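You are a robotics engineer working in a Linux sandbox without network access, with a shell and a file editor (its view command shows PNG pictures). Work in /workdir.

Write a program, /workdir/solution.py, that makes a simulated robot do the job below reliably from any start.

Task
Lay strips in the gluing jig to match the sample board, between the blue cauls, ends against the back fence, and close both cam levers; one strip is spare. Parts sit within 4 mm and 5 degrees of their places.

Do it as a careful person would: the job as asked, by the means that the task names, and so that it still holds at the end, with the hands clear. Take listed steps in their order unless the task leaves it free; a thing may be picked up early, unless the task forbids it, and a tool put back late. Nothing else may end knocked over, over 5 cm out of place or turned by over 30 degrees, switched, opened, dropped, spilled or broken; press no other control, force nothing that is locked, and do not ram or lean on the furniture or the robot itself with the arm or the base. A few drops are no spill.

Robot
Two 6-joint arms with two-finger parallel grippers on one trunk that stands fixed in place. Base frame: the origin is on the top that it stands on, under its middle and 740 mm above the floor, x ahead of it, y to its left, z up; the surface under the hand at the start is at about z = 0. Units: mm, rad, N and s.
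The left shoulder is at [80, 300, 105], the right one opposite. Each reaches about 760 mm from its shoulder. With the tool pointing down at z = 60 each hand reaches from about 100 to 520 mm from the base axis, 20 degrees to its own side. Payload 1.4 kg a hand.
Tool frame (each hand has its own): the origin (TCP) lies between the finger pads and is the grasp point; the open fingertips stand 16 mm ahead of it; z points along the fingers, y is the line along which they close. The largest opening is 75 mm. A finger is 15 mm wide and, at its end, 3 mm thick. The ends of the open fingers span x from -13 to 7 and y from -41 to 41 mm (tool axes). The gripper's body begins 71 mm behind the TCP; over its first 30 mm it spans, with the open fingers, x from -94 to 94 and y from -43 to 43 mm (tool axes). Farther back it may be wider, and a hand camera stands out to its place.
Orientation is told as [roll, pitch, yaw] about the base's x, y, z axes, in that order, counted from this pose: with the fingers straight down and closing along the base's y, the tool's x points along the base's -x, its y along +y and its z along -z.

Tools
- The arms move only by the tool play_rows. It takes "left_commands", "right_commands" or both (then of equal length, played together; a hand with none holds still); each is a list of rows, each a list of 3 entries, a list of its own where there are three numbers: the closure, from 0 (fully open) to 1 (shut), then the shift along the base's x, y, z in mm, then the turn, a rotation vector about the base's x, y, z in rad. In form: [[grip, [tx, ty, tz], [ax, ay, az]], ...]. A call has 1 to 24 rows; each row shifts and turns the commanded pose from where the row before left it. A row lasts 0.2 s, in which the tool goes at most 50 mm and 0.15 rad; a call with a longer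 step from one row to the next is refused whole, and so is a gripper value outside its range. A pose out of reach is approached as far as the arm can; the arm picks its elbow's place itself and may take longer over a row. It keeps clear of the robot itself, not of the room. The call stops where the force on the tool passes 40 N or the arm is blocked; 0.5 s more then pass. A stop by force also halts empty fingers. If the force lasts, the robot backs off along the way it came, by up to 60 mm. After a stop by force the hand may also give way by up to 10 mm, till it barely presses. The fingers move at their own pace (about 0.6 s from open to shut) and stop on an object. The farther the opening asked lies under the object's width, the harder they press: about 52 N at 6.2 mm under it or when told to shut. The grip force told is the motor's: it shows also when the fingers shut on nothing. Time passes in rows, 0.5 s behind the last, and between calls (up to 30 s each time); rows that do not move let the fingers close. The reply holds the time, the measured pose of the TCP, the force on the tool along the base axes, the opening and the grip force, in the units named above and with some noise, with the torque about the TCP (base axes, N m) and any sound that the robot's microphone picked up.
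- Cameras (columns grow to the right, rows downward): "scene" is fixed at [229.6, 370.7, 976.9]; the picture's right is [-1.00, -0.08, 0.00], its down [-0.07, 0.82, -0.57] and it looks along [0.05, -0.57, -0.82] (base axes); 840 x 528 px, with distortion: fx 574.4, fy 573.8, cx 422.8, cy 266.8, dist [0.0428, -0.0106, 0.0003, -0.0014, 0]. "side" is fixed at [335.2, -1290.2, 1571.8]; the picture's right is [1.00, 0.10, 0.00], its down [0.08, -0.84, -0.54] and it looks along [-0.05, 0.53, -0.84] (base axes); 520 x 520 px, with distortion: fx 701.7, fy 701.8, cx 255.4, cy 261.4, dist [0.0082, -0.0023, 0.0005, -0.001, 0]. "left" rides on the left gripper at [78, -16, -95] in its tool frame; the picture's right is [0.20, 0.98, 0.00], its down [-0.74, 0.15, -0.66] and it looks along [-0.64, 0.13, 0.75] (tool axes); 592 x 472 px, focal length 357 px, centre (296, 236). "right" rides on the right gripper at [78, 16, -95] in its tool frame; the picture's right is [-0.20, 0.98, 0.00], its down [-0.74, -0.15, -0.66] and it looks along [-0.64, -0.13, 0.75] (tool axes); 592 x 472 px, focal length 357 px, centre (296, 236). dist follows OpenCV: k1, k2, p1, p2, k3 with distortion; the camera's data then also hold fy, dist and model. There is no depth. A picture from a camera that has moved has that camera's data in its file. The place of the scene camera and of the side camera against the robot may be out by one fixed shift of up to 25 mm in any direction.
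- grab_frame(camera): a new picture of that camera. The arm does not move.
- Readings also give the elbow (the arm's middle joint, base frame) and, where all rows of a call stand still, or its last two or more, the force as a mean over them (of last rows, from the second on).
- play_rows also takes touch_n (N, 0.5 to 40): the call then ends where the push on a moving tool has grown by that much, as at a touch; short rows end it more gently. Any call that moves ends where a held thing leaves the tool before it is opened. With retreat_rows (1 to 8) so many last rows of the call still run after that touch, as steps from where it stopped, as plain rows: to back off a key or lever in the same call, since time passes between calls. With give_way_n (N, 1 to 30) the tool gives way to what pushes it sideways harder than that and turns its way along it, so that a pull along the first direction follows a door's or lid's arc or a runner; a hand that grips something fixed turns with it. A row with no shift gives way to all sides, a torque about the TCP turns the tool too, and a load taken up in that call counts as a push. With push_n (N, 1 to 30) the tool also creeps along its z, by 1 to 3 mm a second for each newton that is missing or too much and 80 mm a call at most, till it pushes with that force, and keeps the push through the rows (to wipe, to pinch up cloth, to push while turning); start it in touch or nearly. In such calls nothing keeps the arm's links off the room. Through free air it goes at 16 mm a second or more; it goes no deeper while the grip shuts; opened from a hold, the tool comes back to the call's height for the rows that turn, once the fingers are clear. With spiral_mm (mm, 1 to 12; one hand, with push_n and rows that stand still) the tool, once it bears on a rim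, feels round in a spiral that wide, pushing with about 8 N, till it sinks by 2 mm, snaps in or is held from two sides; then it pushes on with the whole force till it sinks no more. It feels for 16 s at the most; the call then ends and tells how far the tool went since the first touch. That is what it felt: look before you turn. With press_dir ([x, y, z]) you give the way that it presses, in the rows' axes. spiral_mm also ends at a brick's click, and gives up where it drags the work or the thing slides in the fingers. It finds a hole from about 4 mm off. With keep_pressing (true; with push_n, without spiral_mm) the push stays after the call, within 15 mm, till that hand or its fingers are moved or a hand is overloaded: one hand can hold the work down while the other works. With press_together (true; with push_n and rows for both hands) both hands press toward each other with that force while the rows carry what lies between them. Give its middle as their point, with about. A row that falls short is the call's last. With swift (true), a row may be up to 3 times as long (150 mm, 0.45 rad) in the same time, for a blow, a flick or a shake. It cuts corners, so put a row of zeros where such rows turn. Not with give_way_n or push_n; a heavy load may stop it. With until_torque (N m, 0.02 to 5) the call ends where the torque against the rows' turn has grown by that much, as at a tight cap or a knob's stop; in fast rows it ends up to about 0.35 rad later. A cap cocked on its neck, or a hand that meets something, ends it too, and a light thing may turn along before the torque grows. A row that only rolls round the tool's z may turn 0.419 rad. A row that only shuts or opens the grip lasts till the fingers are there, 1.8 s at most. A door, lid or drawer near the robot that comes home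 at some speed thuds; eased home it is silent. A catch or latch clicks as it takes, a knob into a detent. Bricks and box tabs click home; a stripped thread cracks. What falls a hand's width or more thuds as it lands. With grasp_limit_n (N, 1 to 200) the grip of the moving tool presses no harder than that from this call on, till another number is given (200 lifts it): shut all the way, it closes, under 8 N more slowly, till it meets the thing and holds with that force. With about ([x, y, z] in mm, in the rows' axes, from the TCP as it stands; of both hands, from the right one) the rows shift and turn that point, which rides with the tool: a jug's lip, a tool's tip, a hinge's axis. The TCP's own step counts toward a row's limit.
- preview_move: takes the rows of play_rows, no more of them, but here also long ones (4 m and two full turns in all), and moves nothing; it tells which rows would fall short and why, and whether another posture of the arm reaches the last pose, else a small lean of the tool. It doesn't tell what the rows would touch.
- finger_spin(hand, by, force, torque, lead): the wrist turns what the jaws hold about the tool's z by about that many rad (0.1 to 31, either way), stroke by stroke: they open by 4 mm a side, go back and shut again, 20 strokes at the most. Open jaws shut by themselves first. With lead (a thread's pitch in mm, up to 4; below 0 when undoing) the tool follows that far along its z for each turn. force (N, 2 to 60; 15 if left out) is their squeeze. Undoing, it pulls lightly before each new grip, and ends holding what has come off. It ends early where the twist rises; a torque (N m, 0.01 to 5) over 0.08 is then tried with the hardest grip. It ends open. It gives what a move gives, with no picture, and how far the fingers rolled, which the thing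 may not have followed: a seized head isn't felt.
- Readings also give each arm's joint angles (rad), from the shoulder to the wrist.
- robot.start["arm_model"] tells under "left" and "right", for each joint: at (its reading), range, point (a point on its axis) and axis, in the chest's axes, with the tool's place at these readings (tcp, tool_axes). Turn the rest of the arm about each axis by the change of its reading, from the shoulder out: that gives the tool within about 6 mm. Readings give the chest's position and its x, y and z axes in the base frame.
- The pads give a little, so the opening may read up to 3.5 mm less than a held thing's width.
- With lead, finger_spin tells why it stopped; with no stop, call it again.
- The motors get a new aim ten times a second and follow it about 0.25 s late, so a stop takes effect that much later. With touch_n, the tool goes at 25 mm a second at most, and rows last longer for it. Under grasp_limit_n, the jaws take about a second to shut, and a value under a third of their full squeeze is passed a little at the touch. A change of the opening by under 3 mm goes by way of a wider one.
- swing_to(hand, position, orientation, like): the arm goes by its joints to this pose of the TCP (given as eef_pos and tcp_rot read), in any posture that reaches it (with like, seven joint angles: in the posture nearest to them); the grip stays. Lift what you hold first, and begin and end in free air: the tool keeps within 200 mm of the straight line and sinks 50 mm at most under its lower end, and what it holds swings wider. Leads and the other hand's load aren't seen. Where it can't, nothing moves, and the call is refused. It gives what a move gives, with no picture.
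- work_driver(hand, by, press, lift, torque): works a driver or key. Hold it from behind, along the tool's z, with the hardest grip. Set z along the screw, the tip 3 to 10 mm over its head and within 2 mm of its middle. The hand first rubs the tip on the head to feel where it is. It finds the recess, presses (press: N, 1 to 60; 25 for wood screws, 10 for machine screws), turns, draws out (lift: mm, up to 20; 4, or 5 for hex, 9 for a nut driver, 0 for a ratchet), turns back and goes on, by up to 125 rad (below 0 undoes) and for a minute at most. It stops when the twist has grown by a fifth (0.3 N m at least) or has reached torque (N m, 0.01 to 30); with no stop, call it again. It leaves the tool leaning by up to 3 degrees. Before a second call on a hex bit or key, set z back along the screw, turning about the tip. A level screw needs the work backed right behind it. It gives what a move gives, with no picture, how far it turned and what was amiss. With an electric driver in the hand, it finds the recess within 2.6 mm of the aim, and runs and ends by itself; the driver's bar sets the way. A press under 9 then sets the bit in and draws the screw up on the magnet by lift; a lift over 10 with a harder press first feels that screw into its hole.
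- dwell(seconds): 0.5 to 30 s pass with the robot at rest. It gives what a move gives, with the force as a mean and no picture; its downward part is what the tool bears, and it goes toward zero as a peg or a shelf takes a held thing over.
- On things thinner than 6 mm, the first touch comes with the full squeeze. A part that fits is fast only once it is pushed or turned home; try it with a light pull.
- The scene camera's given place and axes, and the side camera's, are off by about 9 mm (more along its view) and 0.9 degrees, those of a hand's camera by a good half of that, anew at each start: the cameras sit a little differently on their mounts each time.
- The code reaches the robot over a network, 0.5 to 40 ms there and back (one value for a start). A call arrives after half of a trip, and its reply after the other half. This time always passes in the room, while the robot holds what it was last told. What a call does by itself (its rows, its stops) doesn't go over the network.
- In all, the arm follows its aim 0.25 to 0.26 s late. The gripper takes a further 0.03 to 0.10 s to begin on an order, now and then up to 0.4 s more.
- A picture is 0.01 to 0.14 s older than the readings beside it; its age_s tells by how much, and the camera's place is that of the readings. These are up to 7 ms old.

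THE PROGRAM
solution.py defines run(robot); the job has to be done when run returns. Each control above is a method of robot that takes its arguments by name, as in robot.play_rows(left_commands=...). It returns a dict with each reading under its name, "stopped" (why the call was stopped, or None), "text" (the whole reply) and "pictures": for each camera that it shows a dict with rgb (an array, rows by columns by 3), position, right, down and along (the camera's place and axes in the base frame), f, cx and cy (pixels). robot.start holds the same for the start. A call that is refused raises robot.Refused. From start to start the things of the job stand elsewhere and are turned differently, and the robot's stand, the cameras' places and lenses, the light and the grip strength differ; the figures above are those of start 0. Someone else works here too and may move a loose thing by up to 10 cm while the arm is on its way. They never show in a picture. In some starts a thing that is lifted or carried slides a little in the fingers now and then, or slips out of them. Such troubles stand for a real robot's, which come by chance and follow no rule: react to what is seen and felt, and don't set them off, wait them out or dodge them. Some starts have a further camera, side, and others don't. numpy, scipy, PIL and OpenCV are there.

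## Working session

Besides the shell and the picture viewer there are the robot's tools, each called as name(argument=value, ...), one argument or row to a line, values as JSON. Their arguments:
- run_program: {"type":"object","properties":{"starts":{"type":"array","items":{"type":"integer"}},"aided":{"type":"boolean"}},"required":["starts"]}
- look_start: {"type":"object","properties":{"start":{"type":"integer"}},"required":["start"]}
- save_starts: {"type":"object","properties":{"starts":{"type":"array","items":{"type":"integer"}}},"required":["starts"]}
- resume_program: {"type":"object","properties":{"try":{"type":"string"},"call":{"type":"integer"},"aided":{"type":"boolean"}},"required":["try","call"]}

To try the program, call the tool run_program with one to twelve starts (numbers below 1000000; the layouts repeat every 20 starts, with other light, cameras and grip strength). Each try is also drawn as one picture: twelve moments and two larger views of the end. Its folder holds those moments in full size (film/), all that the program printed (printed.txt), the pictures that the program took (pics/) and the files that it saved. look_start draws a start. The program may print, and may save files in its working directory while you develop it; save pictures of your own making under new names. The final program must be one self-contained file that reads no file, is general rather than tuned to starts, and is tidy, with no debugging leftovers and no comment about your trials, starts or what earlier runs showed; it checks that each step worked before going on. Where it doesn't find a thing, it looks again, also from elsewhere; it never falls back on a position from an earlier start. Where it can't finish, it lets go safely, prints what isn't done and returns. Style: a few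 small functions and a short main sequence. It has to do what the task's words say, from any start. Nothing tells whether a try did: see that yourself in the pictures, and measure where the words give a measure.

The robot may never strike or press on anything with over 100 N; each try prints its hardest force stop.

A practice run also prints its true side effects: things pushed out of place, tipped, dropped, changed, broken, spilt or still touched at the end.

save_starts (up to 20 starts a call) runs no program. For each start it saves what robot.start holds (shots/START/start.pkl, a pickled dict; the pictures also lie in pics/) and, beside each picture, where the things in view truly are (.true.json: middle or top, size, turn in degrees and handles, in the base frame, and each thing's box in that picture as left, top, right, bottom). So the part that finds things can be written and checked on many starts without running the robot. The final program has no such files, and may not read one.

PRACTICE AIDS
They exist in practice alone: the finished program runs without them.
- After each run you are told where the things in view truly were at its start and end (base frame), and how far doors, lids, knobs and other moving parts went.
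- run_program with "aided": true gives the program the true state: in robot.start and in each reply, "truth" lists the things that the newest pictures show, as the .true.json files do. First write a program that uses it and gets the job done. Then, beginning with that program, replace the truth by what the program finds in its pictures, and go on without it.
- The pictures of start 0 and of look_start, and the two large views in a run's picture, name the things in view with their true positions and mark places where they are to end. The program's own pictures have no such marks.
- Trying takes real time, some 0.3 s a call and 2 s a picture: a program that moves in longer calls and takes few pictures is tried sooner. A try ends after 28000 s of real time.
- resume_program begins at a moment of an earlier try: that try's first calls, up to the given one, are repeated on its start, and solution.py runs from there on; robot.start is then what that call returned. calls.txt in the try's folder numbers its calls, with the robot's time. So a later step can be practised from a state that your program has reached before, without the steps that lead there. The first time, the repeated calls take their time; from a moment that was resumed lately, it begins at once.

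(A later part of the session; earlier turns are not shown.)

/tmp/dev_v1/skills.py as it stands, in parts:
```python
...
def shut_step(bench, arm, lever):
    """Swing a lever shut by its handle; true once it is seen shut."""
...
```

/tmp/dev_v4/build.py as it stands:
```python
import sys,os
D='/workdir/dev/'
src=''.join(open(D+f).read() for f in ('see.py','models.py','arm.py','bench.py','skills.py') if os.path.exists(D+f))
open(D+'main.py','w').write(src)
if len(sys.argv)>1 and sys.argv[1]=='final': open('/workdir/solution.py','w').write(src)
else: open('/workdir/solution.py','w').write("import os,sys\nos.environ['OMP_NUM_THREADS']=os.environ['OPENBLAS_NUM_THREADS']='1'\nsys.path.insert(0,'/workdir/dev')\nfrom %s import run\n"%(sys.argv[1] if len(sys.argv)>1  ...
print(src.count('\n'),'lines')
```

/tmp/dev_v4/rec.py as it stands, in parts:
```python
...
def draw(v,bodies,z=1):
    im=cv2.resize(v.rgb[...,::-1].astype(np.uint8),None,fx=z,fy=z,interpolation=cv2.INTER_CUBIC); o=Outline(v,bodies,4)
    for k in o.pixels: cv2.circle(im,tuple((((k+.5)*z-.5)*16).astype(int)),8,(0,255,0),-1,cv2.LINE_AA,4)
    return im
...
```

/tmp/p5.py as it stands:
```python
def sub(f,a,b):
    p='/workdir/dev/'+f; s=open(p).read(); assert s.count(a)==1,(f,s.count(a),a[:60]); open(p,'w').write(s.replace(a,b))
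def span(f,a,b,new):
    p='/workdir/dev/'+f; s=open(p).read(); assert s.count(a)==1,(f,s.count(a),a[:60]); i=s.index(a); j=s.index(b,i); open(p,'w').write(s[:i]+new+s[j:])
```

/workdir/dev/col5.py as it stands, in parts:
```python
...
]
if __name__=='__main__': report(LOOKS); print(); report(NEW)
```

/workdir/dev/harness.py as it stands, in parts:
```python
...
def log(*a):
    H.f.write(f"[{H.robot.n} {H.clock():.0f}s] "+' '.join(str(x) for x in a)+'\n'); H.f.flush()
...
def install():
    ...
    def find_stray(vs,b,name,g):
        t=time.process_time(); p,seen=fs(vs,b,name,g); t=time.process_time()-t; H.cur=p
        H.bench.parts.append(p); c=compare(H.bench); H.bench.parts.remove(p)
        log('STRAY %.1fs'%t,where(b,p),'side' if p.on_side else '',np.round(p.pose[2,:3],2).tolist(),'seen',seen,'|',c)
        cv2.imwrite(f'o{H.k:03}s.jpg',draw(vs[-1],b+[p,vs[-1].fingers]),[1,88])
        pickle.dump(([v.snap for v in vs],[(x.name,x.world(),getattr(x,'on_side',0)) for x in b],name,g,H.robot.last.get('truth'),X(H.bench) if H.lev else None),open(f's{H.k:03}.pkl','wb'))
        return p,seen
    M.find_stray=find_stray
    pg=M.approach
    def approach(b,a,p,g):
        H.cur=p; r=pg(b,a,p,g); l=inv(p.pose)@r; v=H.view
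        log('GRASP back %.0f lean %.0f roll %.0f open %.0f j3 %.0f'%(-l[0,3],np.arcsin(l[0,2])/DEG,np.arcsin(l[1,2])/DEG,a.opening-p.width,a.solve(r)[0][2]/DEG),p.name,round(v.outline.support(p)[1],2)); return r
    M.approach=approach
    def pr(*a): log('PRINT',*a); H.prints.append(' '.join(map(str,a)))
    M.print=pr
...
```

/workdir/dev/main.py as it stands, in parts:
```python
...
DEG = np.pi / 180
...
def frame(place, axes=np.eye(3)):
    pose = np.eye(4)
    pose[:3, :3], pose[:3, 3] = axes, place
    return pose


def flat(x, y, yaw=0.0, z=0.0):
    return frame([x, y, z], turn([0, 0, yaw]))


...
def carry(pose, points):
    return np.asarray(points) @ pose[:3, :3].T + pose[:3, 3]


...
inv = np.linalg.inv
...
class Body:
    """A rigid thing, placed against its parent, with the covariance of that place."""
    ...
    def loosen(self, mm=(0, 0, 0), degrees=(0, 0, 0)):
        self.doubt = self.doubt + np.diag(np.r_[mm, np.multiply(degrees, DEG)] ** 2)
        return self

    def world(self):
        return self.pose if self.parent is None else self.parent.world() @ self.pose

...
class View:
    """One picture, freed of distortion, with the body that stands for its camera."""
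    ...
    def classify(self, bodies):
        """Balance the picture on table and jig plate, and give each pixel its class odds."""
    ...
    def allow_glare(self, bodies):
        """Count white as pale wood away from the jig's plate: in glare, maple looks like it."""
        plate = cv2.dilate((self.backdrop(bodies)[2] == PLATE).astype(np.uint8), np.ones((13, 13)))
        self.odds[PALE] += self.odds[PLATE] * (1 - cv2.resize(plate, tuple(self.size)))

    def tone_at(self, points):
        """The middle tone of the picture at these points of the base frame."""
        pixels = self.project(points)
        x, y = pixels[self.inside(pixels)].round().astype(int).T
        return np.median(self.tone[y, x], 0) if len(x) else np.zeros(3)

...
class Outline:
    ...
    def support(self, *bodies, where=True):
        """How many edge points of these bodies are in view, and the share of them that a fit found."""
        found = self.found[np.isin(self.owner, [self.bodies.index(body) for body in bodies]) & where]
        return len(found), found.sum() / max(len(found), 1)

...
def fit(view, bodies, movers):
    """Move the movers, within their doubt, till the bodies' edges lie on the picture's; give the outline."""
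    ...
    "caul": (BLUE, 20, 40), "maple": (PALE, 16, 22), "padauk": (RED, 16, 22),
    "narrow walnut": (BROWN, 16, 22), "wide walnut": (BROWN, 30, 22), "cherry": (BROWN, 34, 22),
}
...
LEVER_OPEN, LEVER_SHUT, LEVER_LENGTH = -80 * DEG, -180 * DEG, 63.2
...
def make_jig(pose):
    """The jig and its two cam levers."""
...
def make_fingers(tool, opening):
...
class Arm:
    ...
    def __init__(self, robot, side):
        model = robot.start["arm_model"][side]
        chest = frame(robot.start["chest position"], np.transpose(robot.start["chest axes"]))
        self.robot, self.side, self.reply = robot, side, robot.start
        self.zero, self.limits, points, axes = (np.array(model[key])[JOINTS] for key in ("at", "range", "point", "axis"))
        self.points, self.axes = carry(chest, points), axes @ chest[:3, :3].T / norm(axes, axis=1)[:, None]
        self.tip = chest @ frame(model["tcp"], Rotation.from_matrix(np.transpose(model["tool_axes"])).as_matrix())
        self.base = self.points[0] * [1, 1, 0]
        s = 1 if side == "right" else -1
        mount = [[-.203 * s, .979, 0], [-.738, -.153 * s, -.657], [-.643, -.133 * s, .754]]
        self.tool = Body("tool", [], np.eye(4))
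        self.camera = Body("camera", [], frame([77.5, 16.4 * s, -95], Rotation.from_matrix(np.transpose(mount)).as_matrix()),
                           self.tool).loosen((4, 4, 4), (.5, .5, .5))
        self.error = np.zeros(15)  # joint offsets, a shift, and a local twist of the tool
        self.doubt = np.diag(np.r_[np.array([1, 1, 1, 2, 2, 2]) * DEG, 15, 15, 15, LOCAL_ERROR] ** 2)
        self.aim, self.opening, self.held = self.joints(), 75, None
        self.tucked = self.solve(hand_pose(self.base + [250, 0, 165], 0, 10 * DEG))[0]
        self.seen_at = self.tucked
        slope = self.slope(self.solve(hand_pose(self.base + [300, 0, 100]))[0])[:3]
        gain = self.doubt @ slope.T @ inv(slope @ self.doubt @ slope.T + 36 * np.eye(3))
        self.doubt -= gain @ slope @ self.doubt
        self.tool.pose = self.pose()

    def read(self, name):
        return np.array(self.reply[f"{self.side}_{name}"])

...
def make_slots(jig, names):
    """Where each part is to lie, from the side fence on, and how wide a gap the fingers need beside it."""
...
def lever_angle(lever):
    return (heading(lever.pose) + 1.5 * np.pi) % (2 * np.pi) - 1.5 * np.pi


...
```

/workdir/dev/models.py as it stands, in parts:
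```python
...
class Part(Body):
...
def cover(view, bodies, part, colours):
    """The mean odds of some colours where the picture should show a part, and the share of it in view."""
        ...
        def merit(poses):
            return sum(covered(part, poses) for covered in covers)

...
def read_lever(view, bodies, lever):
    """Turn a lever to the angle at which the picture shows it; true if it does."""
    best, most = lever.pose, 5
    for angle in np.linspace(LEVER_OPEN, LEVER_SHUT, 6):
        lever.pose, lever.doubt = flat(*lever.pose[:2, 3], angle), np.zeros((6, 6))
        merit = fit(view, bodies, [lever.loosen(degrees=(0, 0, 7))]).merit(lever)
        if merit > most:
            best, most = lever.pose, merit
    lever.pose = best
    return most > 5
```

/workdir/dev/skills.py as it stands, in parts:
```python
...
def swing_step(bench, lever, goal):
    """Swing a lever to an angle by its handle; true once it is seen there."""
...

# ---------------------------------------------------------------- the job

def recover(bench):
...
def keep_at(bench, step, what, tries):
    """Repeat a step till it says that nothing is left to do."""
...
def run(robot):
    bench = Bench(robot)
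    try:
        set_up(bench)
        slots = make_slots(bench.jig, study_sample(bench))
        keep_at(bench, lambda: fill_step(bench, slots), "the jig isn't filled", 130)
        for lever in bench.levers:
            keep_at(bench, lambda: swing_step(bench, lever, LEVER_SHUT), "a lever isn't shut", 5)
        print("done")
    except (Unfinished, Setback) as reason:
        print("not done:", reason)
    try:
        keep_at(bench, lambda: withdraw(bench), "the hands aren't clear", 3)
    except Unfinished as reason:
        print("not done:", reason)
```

View /workdir/view/a.png

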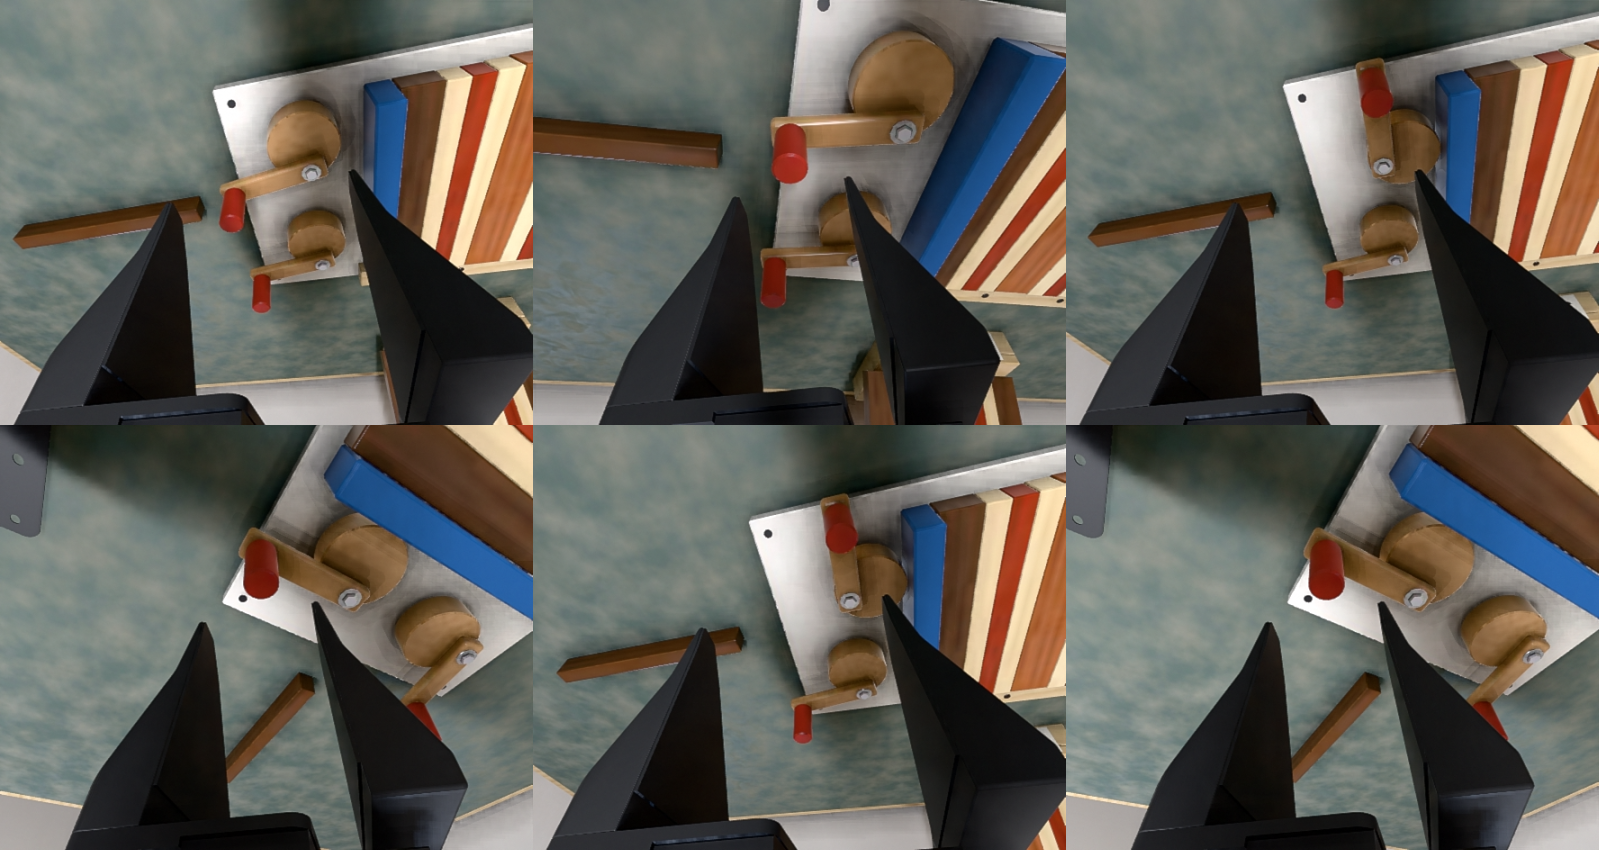

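```bash
cd /workdir/dev; cat ../runs/025_start209/pics/523_right.json | head -c 900; echo; cat rec.py | head -60; cat > t21.py <<'E'
import json,sys,glob
from main import *
from rec import draw
from PIL import Image
ORDER=['wide walnut','maple','padauk','maple','cherry','maple','padauk','maple','wide walnut']
def load(f,piv,opening=75):
    j=json.load(open(f.replace('.png','.json'))); rgb=np.array(Image.open(f).convert('RGB'))
    pose=frame(j['position'],Rotation.from_matrix(np.transpose([j[k] for k in('right','down','along')])).as_matrix())
    s=1 if 'right' in f else -1
    mount=frame([77.5,16.4*s,-95],Rotation.from_matrix(np.transpose([[-.203*s,.979,0],[-.738,-.153*s,-.657],[-.643,-.133*s,.754]])).as_matrix())
    tool=Body('tool',[],pose@inv(mount)); cam=Body('cam',[],mount,tool)
    v=View(dict(j,rgb=rgb[:405]),cam); v.fingers=make_fingers(tool,opening)
    B=make_jig(flat(*piv)); B+=make_slots(B[0],ORDER)
    return v,tool,B
if __name__=='__main__':
  ims=[]
  for n in (508,523,534,546):
    v,tool,B=load(f'/workdir/runs/025_start209/pics/{n}_right.png',(288,-316))
    if n>510: B[1].pose=flat(0,0,LEVER_SHUT)
    v.classify(B+[v.fingers]); v.allow_glare(B)
    for k in (8,3,1): o=fit(v,B+[v.fingers],[tool.loosen((k,k,k),(k/3,k/3,k/3))]); v.classify(B+[v.fingers]); v.allow_glare(B)
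    print(n,o.support(*B),[o.support(l) for l in B[1:3]])
    for l in B[1:3]:
        for a in np.linspace(LEVER_OPEN,LEVER_SHUT,6):
            keep=l.pose; l.pose,l.doubt=flat(*l.pose[:2,3],a),np.zeros((6,6)); o=fit(v,B+[v.fingers],[l.loosen(degrees=(0,0,7))])
            print('  %.0f->%.0f'%(a/DEG,lever_angle(l)/DEG),'%d %.2f'%o.support(l),end=''); l.pose=keep
        print(' tone',v.tone_at(carry(l.world(),[(x,0,45) for x in range(15,45,3)])).round(2),v.tone_at(carry(l.world(),[(x,-28,35) for x in range(-10,10,2)])).round(2))
    ims.append(draw(v,B+[v.fingers]))
  cv2.imwrite('/workdir/view/a.png',np.vstack([np.hstack(ims[:2]),np.hstack(ims[2:])]))
E
python3 t21.py
```

```text
{"position": [156.3, -327.4, 258.8], "right": [0.1556, 0.9868, -0.0435], "down": [0.7625, -0.092, 0.6404], "along": [0.628, -0.1328, -0.7668], "f": 357.2, "cx": 296.0, "cy": 236.0, "age_s": 0.04}
"""dev helpers: logging robot, overlays"""
import os,pickle,time,numpy as np,cv2
cv2.setNumThreads(1)
import main as M
from main import *
np.set_printoptions(precision=1,suppress=True,linewidth=170)
class Rec:
    def __init__(s,robot):
        s.r=robot; s.start=robot.start; s.Refused=robot.Refused; s.log=[]; s.truth={t['name']+str(i):t for i,t in enumerate(robot.start.get('truth',[]))}; s.n=0; s.last=None
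    def __getattr__(s,name):
        f=getattr(s.r,name)
        def g(**kw):
            r=f(**kw); s.n+=1
            if name=='grab_frame': s.last=r
            s.log.append((name,kw,{k:v for k,v in r.items() if k not in('pictures',)})); return r
        return g
def draw(v,bodies,z=1):
    im=cv2.resize(v.rgb[...,::-1].astype(np.uint8),None,fx=z,fy=z,interpolation=cv2.INTER_CUBIC); o=Outline(v,bodies,4)
    for k in o.pixels: cv2.circle(im,tuple((((k+.5)*z-.5)*16).astype(int)),8,(0,255,0),-1,cv2.LINE_AA,4)
    return im
def truth_parts(tr,jig):
    piv=[t for t in tr if t['name']=='near cam lever'][0]['pivot']; X=jig.pose@inv(flat(*piv[:2])); out=[]
    for t in tr:
        if 'size' in t and 'sample' not in t['name']:
            n=[k for k in KINDS if k in t['name']][0]; out.append(Part(n,X@flat(*t['centre'][:2],(t['yaw']+90)*DEG,t['centre'][2])))
    return out
508 (1078, np.float64(0.7340686997106258)) [(179, np.float64(0.6132233988364112)), (139, np.float64(0.608609221856892))]
  -80->-80 179 0.61  -100->-80 179 0.62  -120->-118 179 0.11  -140->-137 181 0.08  -160->-155 170 0.06  -180->-171 167 0.08 tone [0.3 0.3 0.1] [ 0.3  0.3 -0.1]
  -80->-80 139 0.62  -100->-80 139 0.62  -120->-119 141 0.17  -140->-143 133 0.12  -160->-158 125 0.07  -180->-178 99 0.10 tone [ 0.3  0.3 -0.2] [ 0.4  0.4 -0.3]
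523 (1011, np.float64(0.7355067729422508)) [(147, np.float64(0.5218715983976362)), (139, np.float64(0.6153481553875636))]
  -80->-82 179 0.06  -100->-99 179 0.06  -120->-117 181 0.09  -140->-140 180 0.11  -160->-180 147 0.52  -180->-180 147 0.52 tone [ 0.4  0.4 -0.4] [ 0.4  0.4 -0.4]
  -80->-80 139 0.61  -100->-80 139 0.62  -120->-118 142 0.15  -140->-142 127 0.11  -160->-153 121 0.09  -180->-165 114 0.12 tone [ 0.4  0.3 -0.2] [ 0.4  0.4 -0.3]
534 (988, np.float64(0.731893802651419)) [(145, np.float64(0.548266060528)), (138, np.float64(0.6210908406879178))]
  -80->-83 181 0.05  -100->-99 177 0.06  -120->-120 181 0.09  -140->-142 180 0.13  -160->-180 145 0.55  -180->-180 145 0.55 tone [ 0.4  0.4 -0.3] [ 0.4  0.4 -0.4]
  -80->-80 138 0.63  -100->-80 138 0.63  -120->-117 144 0.14  -140->-143 128 0.11  -160->-147 127 0.12  -180->-166 115 0.13 tone [ 0.4  0.3 -0.2] [ 0.4  0.4 -0.3]
546 (997, np.float64(0.7383166155294547)) [(147, np.float64(0.560691062053478)), (139, np.float64(0.6292140620436325))]
  -80->-83 174 0.05  -100->-100 177 0.06  -120->-117 182 0.08  -140->-142 181 0.13  -160->-180 147 0.56  -180->-180 147 0.56 tone [ 0.4  0.4 -0.4] [ 0.4  0.4 -0.4]
  -80->-80 139 0.63  -100->-80 139 0.63  -120->-119 141 0.14  -140->-142 124 0.13  -160->-147 121 0.13  -180->-166 111 0.12 tone [ 0.3  0.3 -0.2] [ 0.4  0.4 -0.3]
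```

```bash
cd /workdir/dev; python3 - <<'E'
exec(open('/tmp/p5.py').read())
sub('models.py','''        merit = fit(view, bodies, [lever.loosen(degrees=(0, 0, 7))]).merit(lever)
        if merit > most:
            best, most = lever.pose, merit
''','''        count, share = fit(view, bodies, [lever.loosen(degrees=(0, 0, 7))]).support(lever)
        if count * (share - .28) > most:
            best, most = lever.pose, count * (share - .28)
''')
sub('skills.py','''        for lever in bench.levers:
            keep_at(bench, lambda: swing_step(bench, lever, LEVER_SHUT), "a lever isn't shut", 5)
''','''        keep_at(bench, lambda: shut_step(bench), "the levers aren't both shut", 6)
''')
sub('skills.py','''# ---------------------------------------------------------------- the job
''','''def shut_step(bench):
    """Swing each lever that isn't shut; true once both are seen shut."""
    return all([swing_step(bench, lever, LEVER_SHUT) for lever in bench.levers])


# ---------------------------------------------------------------- the job
''')
sub('harness.py',"""    pg=M.approach
""","""    rlv=M.read_lever
    def read_lever(v,b,l):
        r=rlv(v,b,l); log('LEVER',r,'%.0f'%(lever_angle(l)/DEG),'%d %.2f'%fit(v,b,[l.loosen(degrees=(0,0,.1))]).support(l)); return r
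    M.read_lever=read_lever
    rs=M.read_sample
    def read_sample(v,b):
        r=rs(v,b); log('SAMPLE %.0f'%r[0],r[1]==ORDER[1:-1]); return r
    M.read_sample=read_sample
    pg=M.approach
""")
sub('harness.py',"round(v.outline.support(p)[1],2)); return r","round(v.outline.support(p)[1],2),'fill %.2f'%cover(v,v.outline.bodies,p,[p.colour])[0]); return r")
E
python3 build.py; free -m
```

```text
1708 lines
               total        used        free      shared  buff/cache   available
Mem:            3987         352        3557          13         305        3634
Swap:              0           0           0
```

run_program(
  starts=[235,237,238,239,222,223,226,230],
  aided=true,
)

```text
start 235: the program ran to its end; ended at 924 s after 478 calls; force stops 0; side effects: none; picture: runs/026_start235/film.png
truly, at the start (base frame, mm): blue caul middle [242.0, 117.0, 20.0], turned -3.0 degrees; wide walnut strip middle [237.0, -566.0, 11.0], turned 4.0 degrees; narrow maple strip middle [310.0, 79.0, 11.0], turned 0.0 degrees; narrow padauk strip middle [338.0, -591.0, 11.0], turned 7.0 degrees; narrow maple strip middle [460.0, 45.0, 11.0], turned 175.0 degrees; wide cherry strip middle [138.0, 57.0, 11.0], turned 5.0 degrees; narrow maple strip middle [165.0, -583.0, 11.0], turned -11.0 degrees; narrow padauk strip middle [395.0, 75.0, 11.0], turned 2.0 degrees; narrow maple strip middle [486.0, -505.0, 11.0], turned 156.0 degrees; wide walnut strip middle [352.0, 119.0, 11.0], turned -1.0 degrees; blue caul middle [395.0, -575.0, 20.0], turned 2.0 degrees; far cam lever middle [339.0, -380.0, 31.0], turned to 0.0 degrees (shut 0.0, open 100.0); near cam lever middle [229.0, -380.0, 31.0], turned to 0.0 degrees (shut 0.0, open 100.0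); striped sample board middle [603.0, -205.0, 125.0], turned -90.0 degrees; narrow walnut strip middle [285.0, -575.0, 11.0], turned 1.0 degrees
truly, at the end (base frame, mm): blue caul middle [290.0, -100.0, 32.0], turned -90.0 degrees; wide walnut strip middle [290.0, -125.0, 23.0], turned 90.0 degrees; narrow maple strip middle [290.0, -230.0, 23.0], turned -90.0 degrees; narrow padauk strip middle [290.0, -164.0, 23.0], turned 90.0 degrees; narrow maple strip middle [290.0, -262.0, 23.0], turned 90.0 degrees; wide cherry strip middle [290.0, -205.0, 23.0], turned -90.0 degrees; narrow maple strip middle [290.0, -180.0, 23.0], turned 90.0 degrees; narrow padauk strip middle [290.0, -246.0, 23.0], turned -90.0 degrees; narrow maple strip middle [290.0, -148.0, 23.0], turned 90.0 degrees; wide walnut strip middle [290.0, -285.0, 23.0], turned -90.0 degrees; blue caul middle [290.0, -310.0, 32.0], turned 90.0 degrees; near cam lever middle [225.0, -354.0, 31.0], turned to 100.0 degrees (shut 0.0, open 100.0); far cam lever middle [335.0, -354.0, 31.0], turned to 100.0 degrees (shut 0.0, open 100.0); narrow walnut strip middle [285.0, -575.0, 11.0], turned 1.0 degrees; striped sample board middle [603.0, -205.0, 125.0], turned -90.0 degrees
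truly, parts that move: far cam lever turns from 0 (shut) to 100 (open) degrees: 0 at the start, 0 to 100 on the way, 100 at the end; near cam lever turns from 0 (shut) to 100 (open) degrees: 0 at the start, 0 to 100 on the way, 100 at the end
setback: the right arm: a pose is out of reach / setback: the right arm: a pose is out of reach / done
476 calls 924s real 1668s
VERDICT OK 0,0 0,0 0,0 0,0 0,0 0,0 0,0 0,0 0,0 0,0 0,0 [100, 100]

start 237: the program ran to its end; ended at 894 s after 451 calls; force stops 0; side effects: none; picture: runs/026_start237/film.png
truly, at the start (base frame, mm): blue caul middle [281.0, 618.0, 20.0], turned -10.0 degrees; wide walnut strip middle [272.0, -115.0, 11.0], turned 2.0 degrees; narrow maple strip middle [344.0, 595.0, 11.0], turned 0.0 degrees; narrow padauk strip middle [393.0, -94.0, 11.0], turned -1.0 degrees; narrow maple strip middle [596.0, 518.0, 11.0], turned -23.0 degrees; wide cherry strip middle [154.0, 556.0, 11.0], turned 134.0 degrees; narrow maple strip middle [151.0, 98.0, 11.0], turned -140.0 degrees; narrow padauk strip middle [461.0, 595.0, 11.0], turned -2.0 degrees; narrow maple strip middle [561.0, -49.0, 11.0], turned -18.0 degrees; wide walnut strip middle [401.0, 582.0, 11.0], turned 1.0 degrees; blue caul middle [450.0, -54.0, 20.0], turned -3.0 degrees; narrow walnut strip middle [335.0, -75.0, 11.0], turned 1.0 degrees; far cam lever middle [389.0, 120.0, 31.0], turned to 0.0 degrees (shut 0.0, open 100.0); near cam lever middle [279.0, 120.0, 31.0], turned to 0.0 degrees (shut 0.0, open 100.0)
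truly, at the end (base frame, mm): blue caul middle [340.0, 400.0, 32.0], turned -90.0 degrees; wide walnut strip middle [340.0, 215.0, 23.0], turned 90.0 degrees; narrow maple strip middle [340.0, 352.0, 23.0], turned -90.0 degrees; narrow padauk strip middle [340.0, 254.0, 23.0], turned 90.0 degrees; narrow maple strip middle [340.0, 270.0, 23.0], turned -90.0 degrees; wide cherry strip middle [340.0, 295.0, 23.0], turned 90.0 degrees; narrow maple strip middle [340.0, 320.0, 23.0], turned -90.0 degrees; narrow padauk strip middle [340.0, 336.0, 23.0], turned -90.0 degrees; narrow maple strip middle [340.0, 238.0, 23.0], turned -90.0 degrees; wide walnut strip middle [340.0, 375.0, 23.0], turned -90.0 degrees; blue caul middle [340.0, 190.0, 32.0], turned 90.0 degrees; near cam lever middle [275.0, 146.0, 31.0], turned to 100.0 degrees (shut 0.0, open 100.0); far cam lever middle [385.0, 146.0, 31.0], turned to 100.0 degrees (shut 0.0, open 100.0); narrow walnut strip middle [335.0, -75.0, 11.0], turned 1.0 degrees; striped sample board middle [653.0, 295.0, 125.0], turned -90.0 degrees
truly, parts that move: far cam lever turns from 0 (shut) to 100 (open) degrees: 0 at the start, 0 to 100 on the way, 100 at the end; near cam lever turns from 0 (shut) to 100 (open) degrees: 0 at the start, 0 to 100 on the way, 100 at the end
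setback: the wide walnut doesn't come down on the jig's bed / done
449 calls 894s real 1556s
VERDICT OK 0,0 0,0 0,0 0,0 0,0 0,0 0,0 0,0 0,0 0,0 0,0 [100, 100]

start 238: the program ran to its end; ended at 1017 s after 483 calls; force stops 0; side effects: none; picture: runs/026_start238/film.png
truly, at the start (base frame, mm): blue caul middle [242.0, 590.0, 20.0], turned 0.0 degrees; wide walnut strip middle [289.0, -52.0, 11.0], turned -3.0 degrees; narrow maple strip middle [451.0, 559.0, 11.0], turned 3.0 degrees; narrow padauk strip middle [436.0, -75.0, 11.0], turned -14.0 degrees; narrow maple strip middle [523.0, 585.0, 11.0], turned 2.0 degrees; wide cherry strip middle [130.0, 569.0, 11.0], turned -24.0 degrees; narrow maple strip middle [161.0, -41.0, 11.0], turned 131.0 degrees; narrow padauk strip middle [567.0, 549.0, 11.0], turned 5.0 degrees; narrow maple strip middle [500.0, -107.0, 11.0], turned -2.0 degrees; wide walnut strip middle [383.0, 609.0, 11.0], turned -176.0 degrees; blue caul middle [565.0, 46.0, 20.0], turned 5.0 degrees; narrow walnut strip middle [335.0, -75.0, 11.0], turned 1.0 degrees; far cam lever middle [389.0, 120.0, 31.0], turned to 0.0 degrees (shut 0.0, open 100.0); near cam lever middle [279.0, 120.0, 31.0], turned to 0.0 degrees (shut 0.0, open 100.0)
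truly, at the end (base frame, mm): blue caul middle [340.0, 190.0, 32.0], turned -90.0 degrees; wide walnut strip middle [340.0, 215.0, 23.0], turned 90.0 degrees; narrow maple strip middle [340.0, 352.0, 23.0], turned -90.0 degrees; narrow padauk strip middle [340.0, 336.0, 23.0], turned -90.0 degrees; narrow maple strip middle [340.0, 270.0, 23.0], turned -90.0 degrees; wide cherry strip middle [340.0, 295.0, 23.0], turned -90.0 degrees; narrow maple strip middle [340.0, 320.0, 23.0], turned 90.0 degrees; narrow padauk strip middle [340.0, 254.0, 23.0], turned -90.0 degrees; narrow maple strip middle [340.0, 238.0, 23.0], turned 90.0 degrees; wide walnut strip middle [339.0, 375.0, 23.0], turned 90.0 degrees; blue caul middle [340.0, 400.0, 32.0], turned -90.0 degrees; near cam lever middle [275.0, 146.0, 31.0], turned to 100.0 degrees (shut 0.0, open 100.0); far cam lever middle [385.0, 146.0, 31.0], turned to 100.0 degrees (shut 0.0, open 100.0); narrow walnut strip middle [335.0, -75.0, 11.0], turned 1.0 degrees
truly, parts that move: far cam lever turns from 0 (shut) to 100 (open) degrees: 0 at the start, 0 to 100 on the way, 100 at the end; near cam lever turns from 0 (shut) to 100 (open) degrees: 0 at the start, 0 to 100 on the way, 100 at the end
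setback: the maple has slipped out / setback: the left arm: stopped in row 2 (left hand): the held thing left the tool; the commanded pose is now the measured one / done
481 calls 1017s real 1850s
VERDICT OK 0,0 -1,0 0,0 0,0 0,0 0,0 0,0 0,0 0,0 0,0 0,0 [100, 100]

start 239: the program ran to its end; ended at 917 s after 467 calls; force stops 0; side effects: none; picture: runs/026_start239/film.png
truly, at the start (base frame, mm): blue caul middle [295.0, 607.0, 20.0], turned -2.0 degrees; wide walnut strip middle [280.0, -75.0, 11.0], turned -2.0 degrees; narrow maple strip middle [339.0, 579.0, 11.0], turned 4.0 degrees; narrow padauk strip middle [379.0, -107.0, 11.0], turned 1.0 degrees; narrow maple strip middle [622.0, 541.0, 11.0], turned 7.0 degrees; wide cherry strip middle [162.0, 564.0, 11.0], turned -25.0 degrees; narrow maple strip middle [176.0, -44.0, 11.0], turned -4.0 degrees; narrow padauk strip middle [456.0, 671.0, 11.0], turned 1.0 degrees; narrow maple strip middle [601.0, 20.0, 11.0], turned 31.0 degrees; wide walnut strip middle [397.0, 600.0, 11.0], turned -7.0 degrees; blue caul middle [457.0, -149.0, 20.0], turned 179.0 degrees; narrow walnut strip middle [335.0, -75.0, 11.0], turned 1.0 degrees; far cam lever middle [389.0, 120.0, 31.0], turned to 0.0 degrees (shut 0.0, open 100.0); near cam lever middle [279.0, 120.0, 31.0], turned to 0.0 degrees (shut 0.0, open 100.0)
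truly, at the end (base frame, mm): blue caul middle [340.0, 400.0, 32.0], turned -90.0 degrees; wide walnut strip middle [340.0, 215.0, 23.0], turned 90.0 degrees; narrow maple strip middle [340.0, 352.0, 23.0], turned -90.0 degrees; narrow padauk strip middle [340.0, 254.0, 23.0], turned 90.0 degrees; narrow maple strip middle [340.0, 238.0, 23.0], turned -90.0 degrees; wide cherry strip middle [340.0, 295.0, 23.0], turned -90.0 degrees; narrow maple strip middle [340.0, 320.0, 23.0], turned 90.0 degrees; narrow padauk strip middle [340.0, 336.0, 23.0], turned -90.0 degrees; narrow maple strip middle [340.0, 270.0, 23.0], turned 90.0 degrees; wide walnut strip middle [339.0, 375.0, 23.0], turned -90.0 degrees; blue caul middle [340.0, 190.0, 32.0], turned -90.0 degrees; near cam lever middle [275.0, 146.0, 31.0], turned to 100.0 degrees (shut 0.0, open 100.0); far cam lever middle [385.0, 146.0, 31.0], turned to 100.0 degrees (shut 0.0, open 100.0); narrow walnut strip middle [335.0, -75.0, 11.0], turned 1.0 degrees; striped sample board middle [653.0, 295.0, 125.0], turned -90.0 degrees
truly, parts that move: far cam lever turns from 0 (shut) to 100 (open) degrees: 0 at the start, 0 to 100 on the way, 100 at the end; near cam lever turns from 0 (shut) to 100 (open) degrees: 0 at the start, 0 to 100 on the way, 100 at the end
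done
465 calls 916s real 1618s
VERDICT OK 0,0 -1,0 0,0 0,0 0,0 0,0 0,0 0,0 0,0 0,0 0,0 [100, 100]

start 222: the program ran to its end; ended at 1204 s after 567 calls; force stops 0; side effects: none; picture: runs/026_start222/film.png
truly, at the start (base frame, mm): blue caul middle [257.0, 196.0, 20.0], turned -4.0 degrees; wide walnut strip middle [272.0, -460.0, 11.0], turned -2.0 degrees; narrow maple strip middle [310.0, 213.0, 11.0], turned -7.0 degrees; narrow padauk strip middle [384.0, -501.0, 11.0], turned 7.0 degrees; narrow maple strip middle [572.0, 262.0, 11.0], turned -163.0 degrees; wide cherry strip middle [167.0, 63.0, 11.0], turned -9.0 degrees; narrow maple strip middle [166.0, -447.0, 11.0], turned -31.0 degrees; narrow padauk strip middle [439.0, 172.0, 11.0], turned 0.0 degrees; narrow maple strip middle [599.0, -331.0, 11.0], turned -6.0 degrees; wide walnut strip middle [387.0, 188.0, 11.0], turned 1.0 degrees; blue caul middle [451.0, -525.0, 20.0], turned -5.0 degrees; narrow walnut strip middle [335.0, -475.0, 11.0], turned 1.0 degrees; near cam lever middle [279.0, -280.0, 31.0], turned to 0.0 degrees (shut 0.0, open 100.0); far cam lever middle [389.0, -280.0, 31.0], turned to 0.0 degrees (shut 0.0, open 100.0)
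truly, at the end (base frame, mm): blue caul middle [340.0, -210.0, 32.0], turned -90.0 degrees; wide walnut strip middle [339.0, -25.0, 23.0], turned 90.0 degrees; narrow maple strip middle [340.0, -80.0, 23.0], turned -90.0 degrees; narrow padauk strip middle [340.0, -64.0, 23.0], turned 90.0 degrees; narrow maple strip middle [340.0, -162.0, 23.0], turned 90.0 degrees; wide cherry strip middle [340.0, -105.0, 23.0], turned -90.0 degrees; narrow maple strip middle [340.0, -48.0, 23.0], turned -90.0 degrees; narrow padauk strip middle [340.0, -146.0, 23.0], turned -90.0 degrees; narrow maple strip middle [340.0, -130.0, 23.0], turned -90.0 degrees; wide walnut strip middle [340.0, -185.0, 23.0], turned -90.0 degrees; blue caul middle [340.0, 0.0, 32.0], turned -90.0 degrees; narrow walnut strip middle [335.0, -475.0, 11.0], turned 1.0 degrees; near cam lever middle [275.0, -254.0, 31.0], turned to 100.0 degrees (shut 0.0, open 100.0); far cam lever middle [385.0, -254.0, 31.0], turned to 100.0 degrees (shut 0.0, open 100.0)
truly, parts that move: near cam lever turns from 0 (shut) to 100 (open) degrees: 0 at the start, 0 to 100 on the way, 100 at the end; far cam lever turns from 0 (shut) to 100 (open) degrees: 0 at the start, 0 to 100 on the way, 100 at the end
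setback: what the fingers closed on is 1 mm wide / setback: the maple isn't where it was / done
565 calls 1204s real 2105s
VERDICT OK 0,0 -1,0 0,0 0,0 0,0 0,0 0,0 0,0 0,0 0,0 0,0 [100, 100]

start 223: the program ran to its end; ended at 1127 s after 539 calls; force stops 1, the hardest at 40 N; side effects: none; picture: runs/026_start223/film.png
truly, at the start (base frame, mm): blue caul middle [288.0, 126.0, 20.0], turned -178.0 degrees; wide walnut strip middle [278.0, -514.0, 11.0], turned -5.0 degrees; narrow maple strip middle [342.0, 122.0, 11.0], turned 4.0 degrees; narrow padauk strip middle [375.0, -572.0, 11.0], turned 2.0 degrees; narrow maple strip middle [601.0, 123.0, 11.0], turned 7.0 degrees; wide cherry strip middle [215.0, 130.0, 11.0], turned -15.0 degrees; narrow maple strip middle [126.0, -461.0, 11.0], turned -8.0 degrees; narrow padauk strip middle [467.0, 107.0, 11.0], turned 8.0 degrees; narrow maple strip middle [634.0, -418.0, 11.0], turned 11.0 degrees; wide walnut strip middle [396.0, 170.0, 11.0], turned -3.0 degrees; blue caul middle [433.0, -503.0, 20.0], turned -1.0 degrees; narrow walnut strip middle [335.0, -525.0, 11.0], turned 1.0 degrees; near cam lever middle [279.0, -330.0, 31.0], turned to 0.0 degrees (shut 0.0, open 100.0); far cam lever middle [389.0, -330.0, 31.0], turned to 0.0 degrees (shut 0.0, open 100.0)
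truly, at the end (base frame, mm): blue caul middle [340.0, -260.0, 32.0], turned 90.0 degrees; wide walnut strip middle [339.0, -75.0, 23.0], turned 90.0 degrees; narrow maple strip middle [339.0, -130.0, 23.0], turned -90.0 degrees; narrow padauk strip middle [340.0, -114.0, 23.0], turned 90.0 degrees; narrow maple strip middle [340.0, -212.0, 23.0], turned 90.0 degrees; wide cherry strip middle [340.0, -155.0, 23.0], turned -90.0 degrees; narrow maple strip middle [340.0, -98.0, 23.0], turned 90.0 degrees; narrow padauk strip middle [340.0, -196.0, 23.0], turned -90.0 degrees; narrow maple strip middle [339.0, -180.0, 23.0], turned -90.0 degrees; wide walnut strip middle [340.0, -235.0, 23.0], turned -90.0 degrees; blue caul middle [340.0, -50.0, 32.0], turned 90.0 degrees; near cam lever middle [275.0, -304.0, 31.0], turned to 100.0 degrees (shut 0.0, open 100.0); narrow walnut strip middle [335.0, -525.0, 11.0], turned 1.0 degrees; far cam lever middle [385.0, -304.0, 31.0], turned to 100.0 degrees (shut 0.0, open 100.0)
truly, parts that move: near cam lever turns from 0 (shut) to 100 (open) degrees: 0 at the start, 0 to 100 on the way, 100 at the end; far cam lever turns from 0 (shut) to 100 (open) degrees: 0 at the start, 0 to 100 on the way, 100 at the end
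setback: the right arm: stopped in row 3 (right hand): the force on the tool passed its limit at 40 N (the readings are from after the stop); the commanded pose is now the measured one / setback: the maple isn't where it was / done
537 calls 1127s real 1960s
VERDICT OK 0,0 -1,0 0,0 0,0 -1,0 0,0 -1,0 0,0 0,0 0,0 0,0 [100, 100]

start 226: the program ran to its end; ended at 1284 s after 587 calls; force stops 0; side effects: none; picture: runs/026_start226/film.png
truly, at the start (base frame, mm): blue caul middle [253.0, 607.0, 20.0], turned -21.0 degrees; wide walnut strip middle [284.0, -64.0, 11.0], turned 2.0 degrees; narrow maple strip middle [341.0, 588.0, 11.0], turned -4.0 degrees; narrow padauk strip middle [398.0, -73.0, 11.0], turned -10.0 degrees; narrow maple strip middle [545.0, 549.0, 11.0], turned -4.0 degrees; wide cherry strip middle [106.0, 525.0, 11.0], turned -31.0 degrees; narrow maple strip middle [182.0, 18.0, 11.0], turned 29.0 degrees; narrow padauk strip middle [461.0, 610.0, 11.0], turned 2.0 degrees; narrow maple strip middle [634.0, -22.0, 11.0], turned 10.0 degrees; wide walnut strip middle [396.0, 601.0, 11.0], turned 3.0 degrees; blue caul middle [552.0, 27.0, 20.0], turned 7.0 degrees; narrow walnut strip middle [335.0, -75.0, 11.0], turned 1.0 degrees; far cam lever middle [389.0, 120.0, 31.0], turned to 0.0 degrees (shut 0.0, open 100.0); near cam lever middle [279.0, 120.0, 31.0], turned to 0.0 degrees (shut 0.0, open 100.0)
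truly, at the end (base frame, mm): blue caul middle [340.0, 400.0, 32.0], turned -90.0 degrees; wide walnut strip middle [339.0, 215.0, 23.0], turned 90.0 degrees; narrow maple strip middle [340.0, 352.0, 23.0], turned -90.0 degrees; narrow padauk strip middle [340.0, 254.0, 23.0], turned 90.0 degrees; narrow maple strip middle [340.0, 270.0, 23.0], turned 90.0 degrees; wide cherry strip middle [339.0, 295.0, 23.0], turned -90.0 degrees; narrow maple strip middle [340.0, 320.0, 23.0], turned 90.0 degrees; narrow padauk strip middle [340.0, 336.0, 23.0], turned -90.0 degrees; narrow maple strip middle [340.0, 238.0, 23.0], turned -90.0 degrees; wide walnut strip middle [340.0, 375.0, 23.0], turned -90.0 degrees; blue caul middle [340.0, 190.0, 32.0], turned 90.0 degrees; near cam lever middle [275.0, 146.0, 31.0], turned to 100.0 degrees (shut 0.0, open 100.0); far cam lever middle [385.0, 146.0, 31.0], turned to 100.0 degrees (shut 0.0, open 100.0); narrow walnut strip middle [335.0, -75.0, 11.0], turned 1.0 degrees; striped sample board middle [653.0, 295.0, 125.0], turned -90.0 degrees
truly, parts that move: far cam lever turns from 0 (shut) to 100 (open) degrees: 0 at the start, 0 to 100 on the way, 100 at the end; near cam lever turns from 0 (shut) to 100 (open) degrees: 0 at the start, 0 to 100 on the way, 100 at the end
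setback: what the fingers closed on is 1 mm wide / setback: no grasp reaches the caul / setback: what the fingers closed on is 42 mm wide / setback: what the fingers closed on is 1 mm wide / done
585 calls 1284s real 2165s
VERDICT OK 0,0 0,0 0,0 0,0 0,0 -1,0 0,0 0,0 0,0 -1,0 0,0 [100, 100]

start 230: the program ran to its end; ended at 949 s after 491 calls; force stops 0; side effects: none; picture: runs/026_start230/film.png
truly, at the start (base frame, mm): blue caul middle [261.0, 91.0, 20.0], turned 21.0 degrees; wide walnut strip middle [279.0, -567.0, 11.0], turned -6.0 degrees; narrow maple strip middle [335.0, 75.0, 11.0], turned 1.0 degrees; narrow padauk strip middle [380.0, -702.0, 11.0], turned 6.0 degrees; narrow maple strip middle [604.0, 97.0, 11.0], turned 23.0 degrees; wide cherry strip middle [142.0, -23.0, 11.0], turned -21.0 degrees; narrow maple strip middle [132.0, -564.0, 11.0], turned -8.0 degrees; narrow padauk strip middle [443.0, 67.0, 11.0], turned 2.0 degrees; narrow maple strip middle [618.0, -522.0, 11.0], turned 28.0 degrees; wide walnut strip middle [387.0, 93.0, 11.0], turned -5.0 degrees; blue caul middle [447.0, -561.0, 20.0], turned -8.0 degrees; far cam lever middle [389.0, -380.0, 31.0], turned to 0.0 degrees (shut 0.0, open 100.0); near cam lever middle [279.0, -380.0, 31.0], turned to 0.0 degrees (shut 0.0, open 100.0); striped sample board middle [653.0, -205.0, 125.0], turned -90.0 degrees; narrow walnut strip middle [335.0, -575.0, 11.0], turned 1.0 degrees
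truly, at the end (base frame, mm): blue caul middle [340.0, -100.0, 32.0], turned -90.0 degrees; wide walnut strip middle [339.0, -125.0, 23.0], turned 90.0 degrees; narrow maple strip middle [340.0, -148.0, 23.0], turned -90.0 degrees; narrow padauk strip middle [340.0, -246.0, 23.0], turned 90.0 degrees; narrow maple strip middle [340.0, -262.0, 23.0], turned -90.0 degrees; wide cherry strip middle [340.0, -205.0, 23.0], turned -90.0 degrees; narrow maple strip middle [340.0, -180.0, 23.0], turned 90.0 degrees; narrow padauk strip middle [340.0, -164.0, 23.0], turned -90.0 degrees; narrow maple strip middle [340.0, -230.0, 23.0], turned 90.0 degrees; wide walnut strip middle [340.0, -285.0, 23.0], turned -90.0 degrees; blue caul middle [340.0, -310.0, 32.0], turned -90.0 degrees; near cam lever middle [275.0, -354.0, 31.0], turned to 100.0 degrees (shut 0.0, open 100.0); far cam lever middle [385.0, -354.0, 31.0], turned to 100.0 degrees (shut 0.0, open 100.0); narrow walnut strip middle [335.0, -575.0, 11.0], turned 1.0 degrees
truly, parts that move: far cam lever turns from 0 (shut) to 100 (open) degrees: 0 at the start, 0 to 100 on the way, 100 at the end; near cam lever turns from 0 (shut) to 100 (open) degrees: 0 at the start, 0 to 100 on the way, 100 at the end
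done
489 calls 948s real 1683s
VERDICT OK 0,0 -1,0 0,0 0,0 0,0 0,0 0,0 0,0 0,0 0,0 0,0 [100, 100]
```

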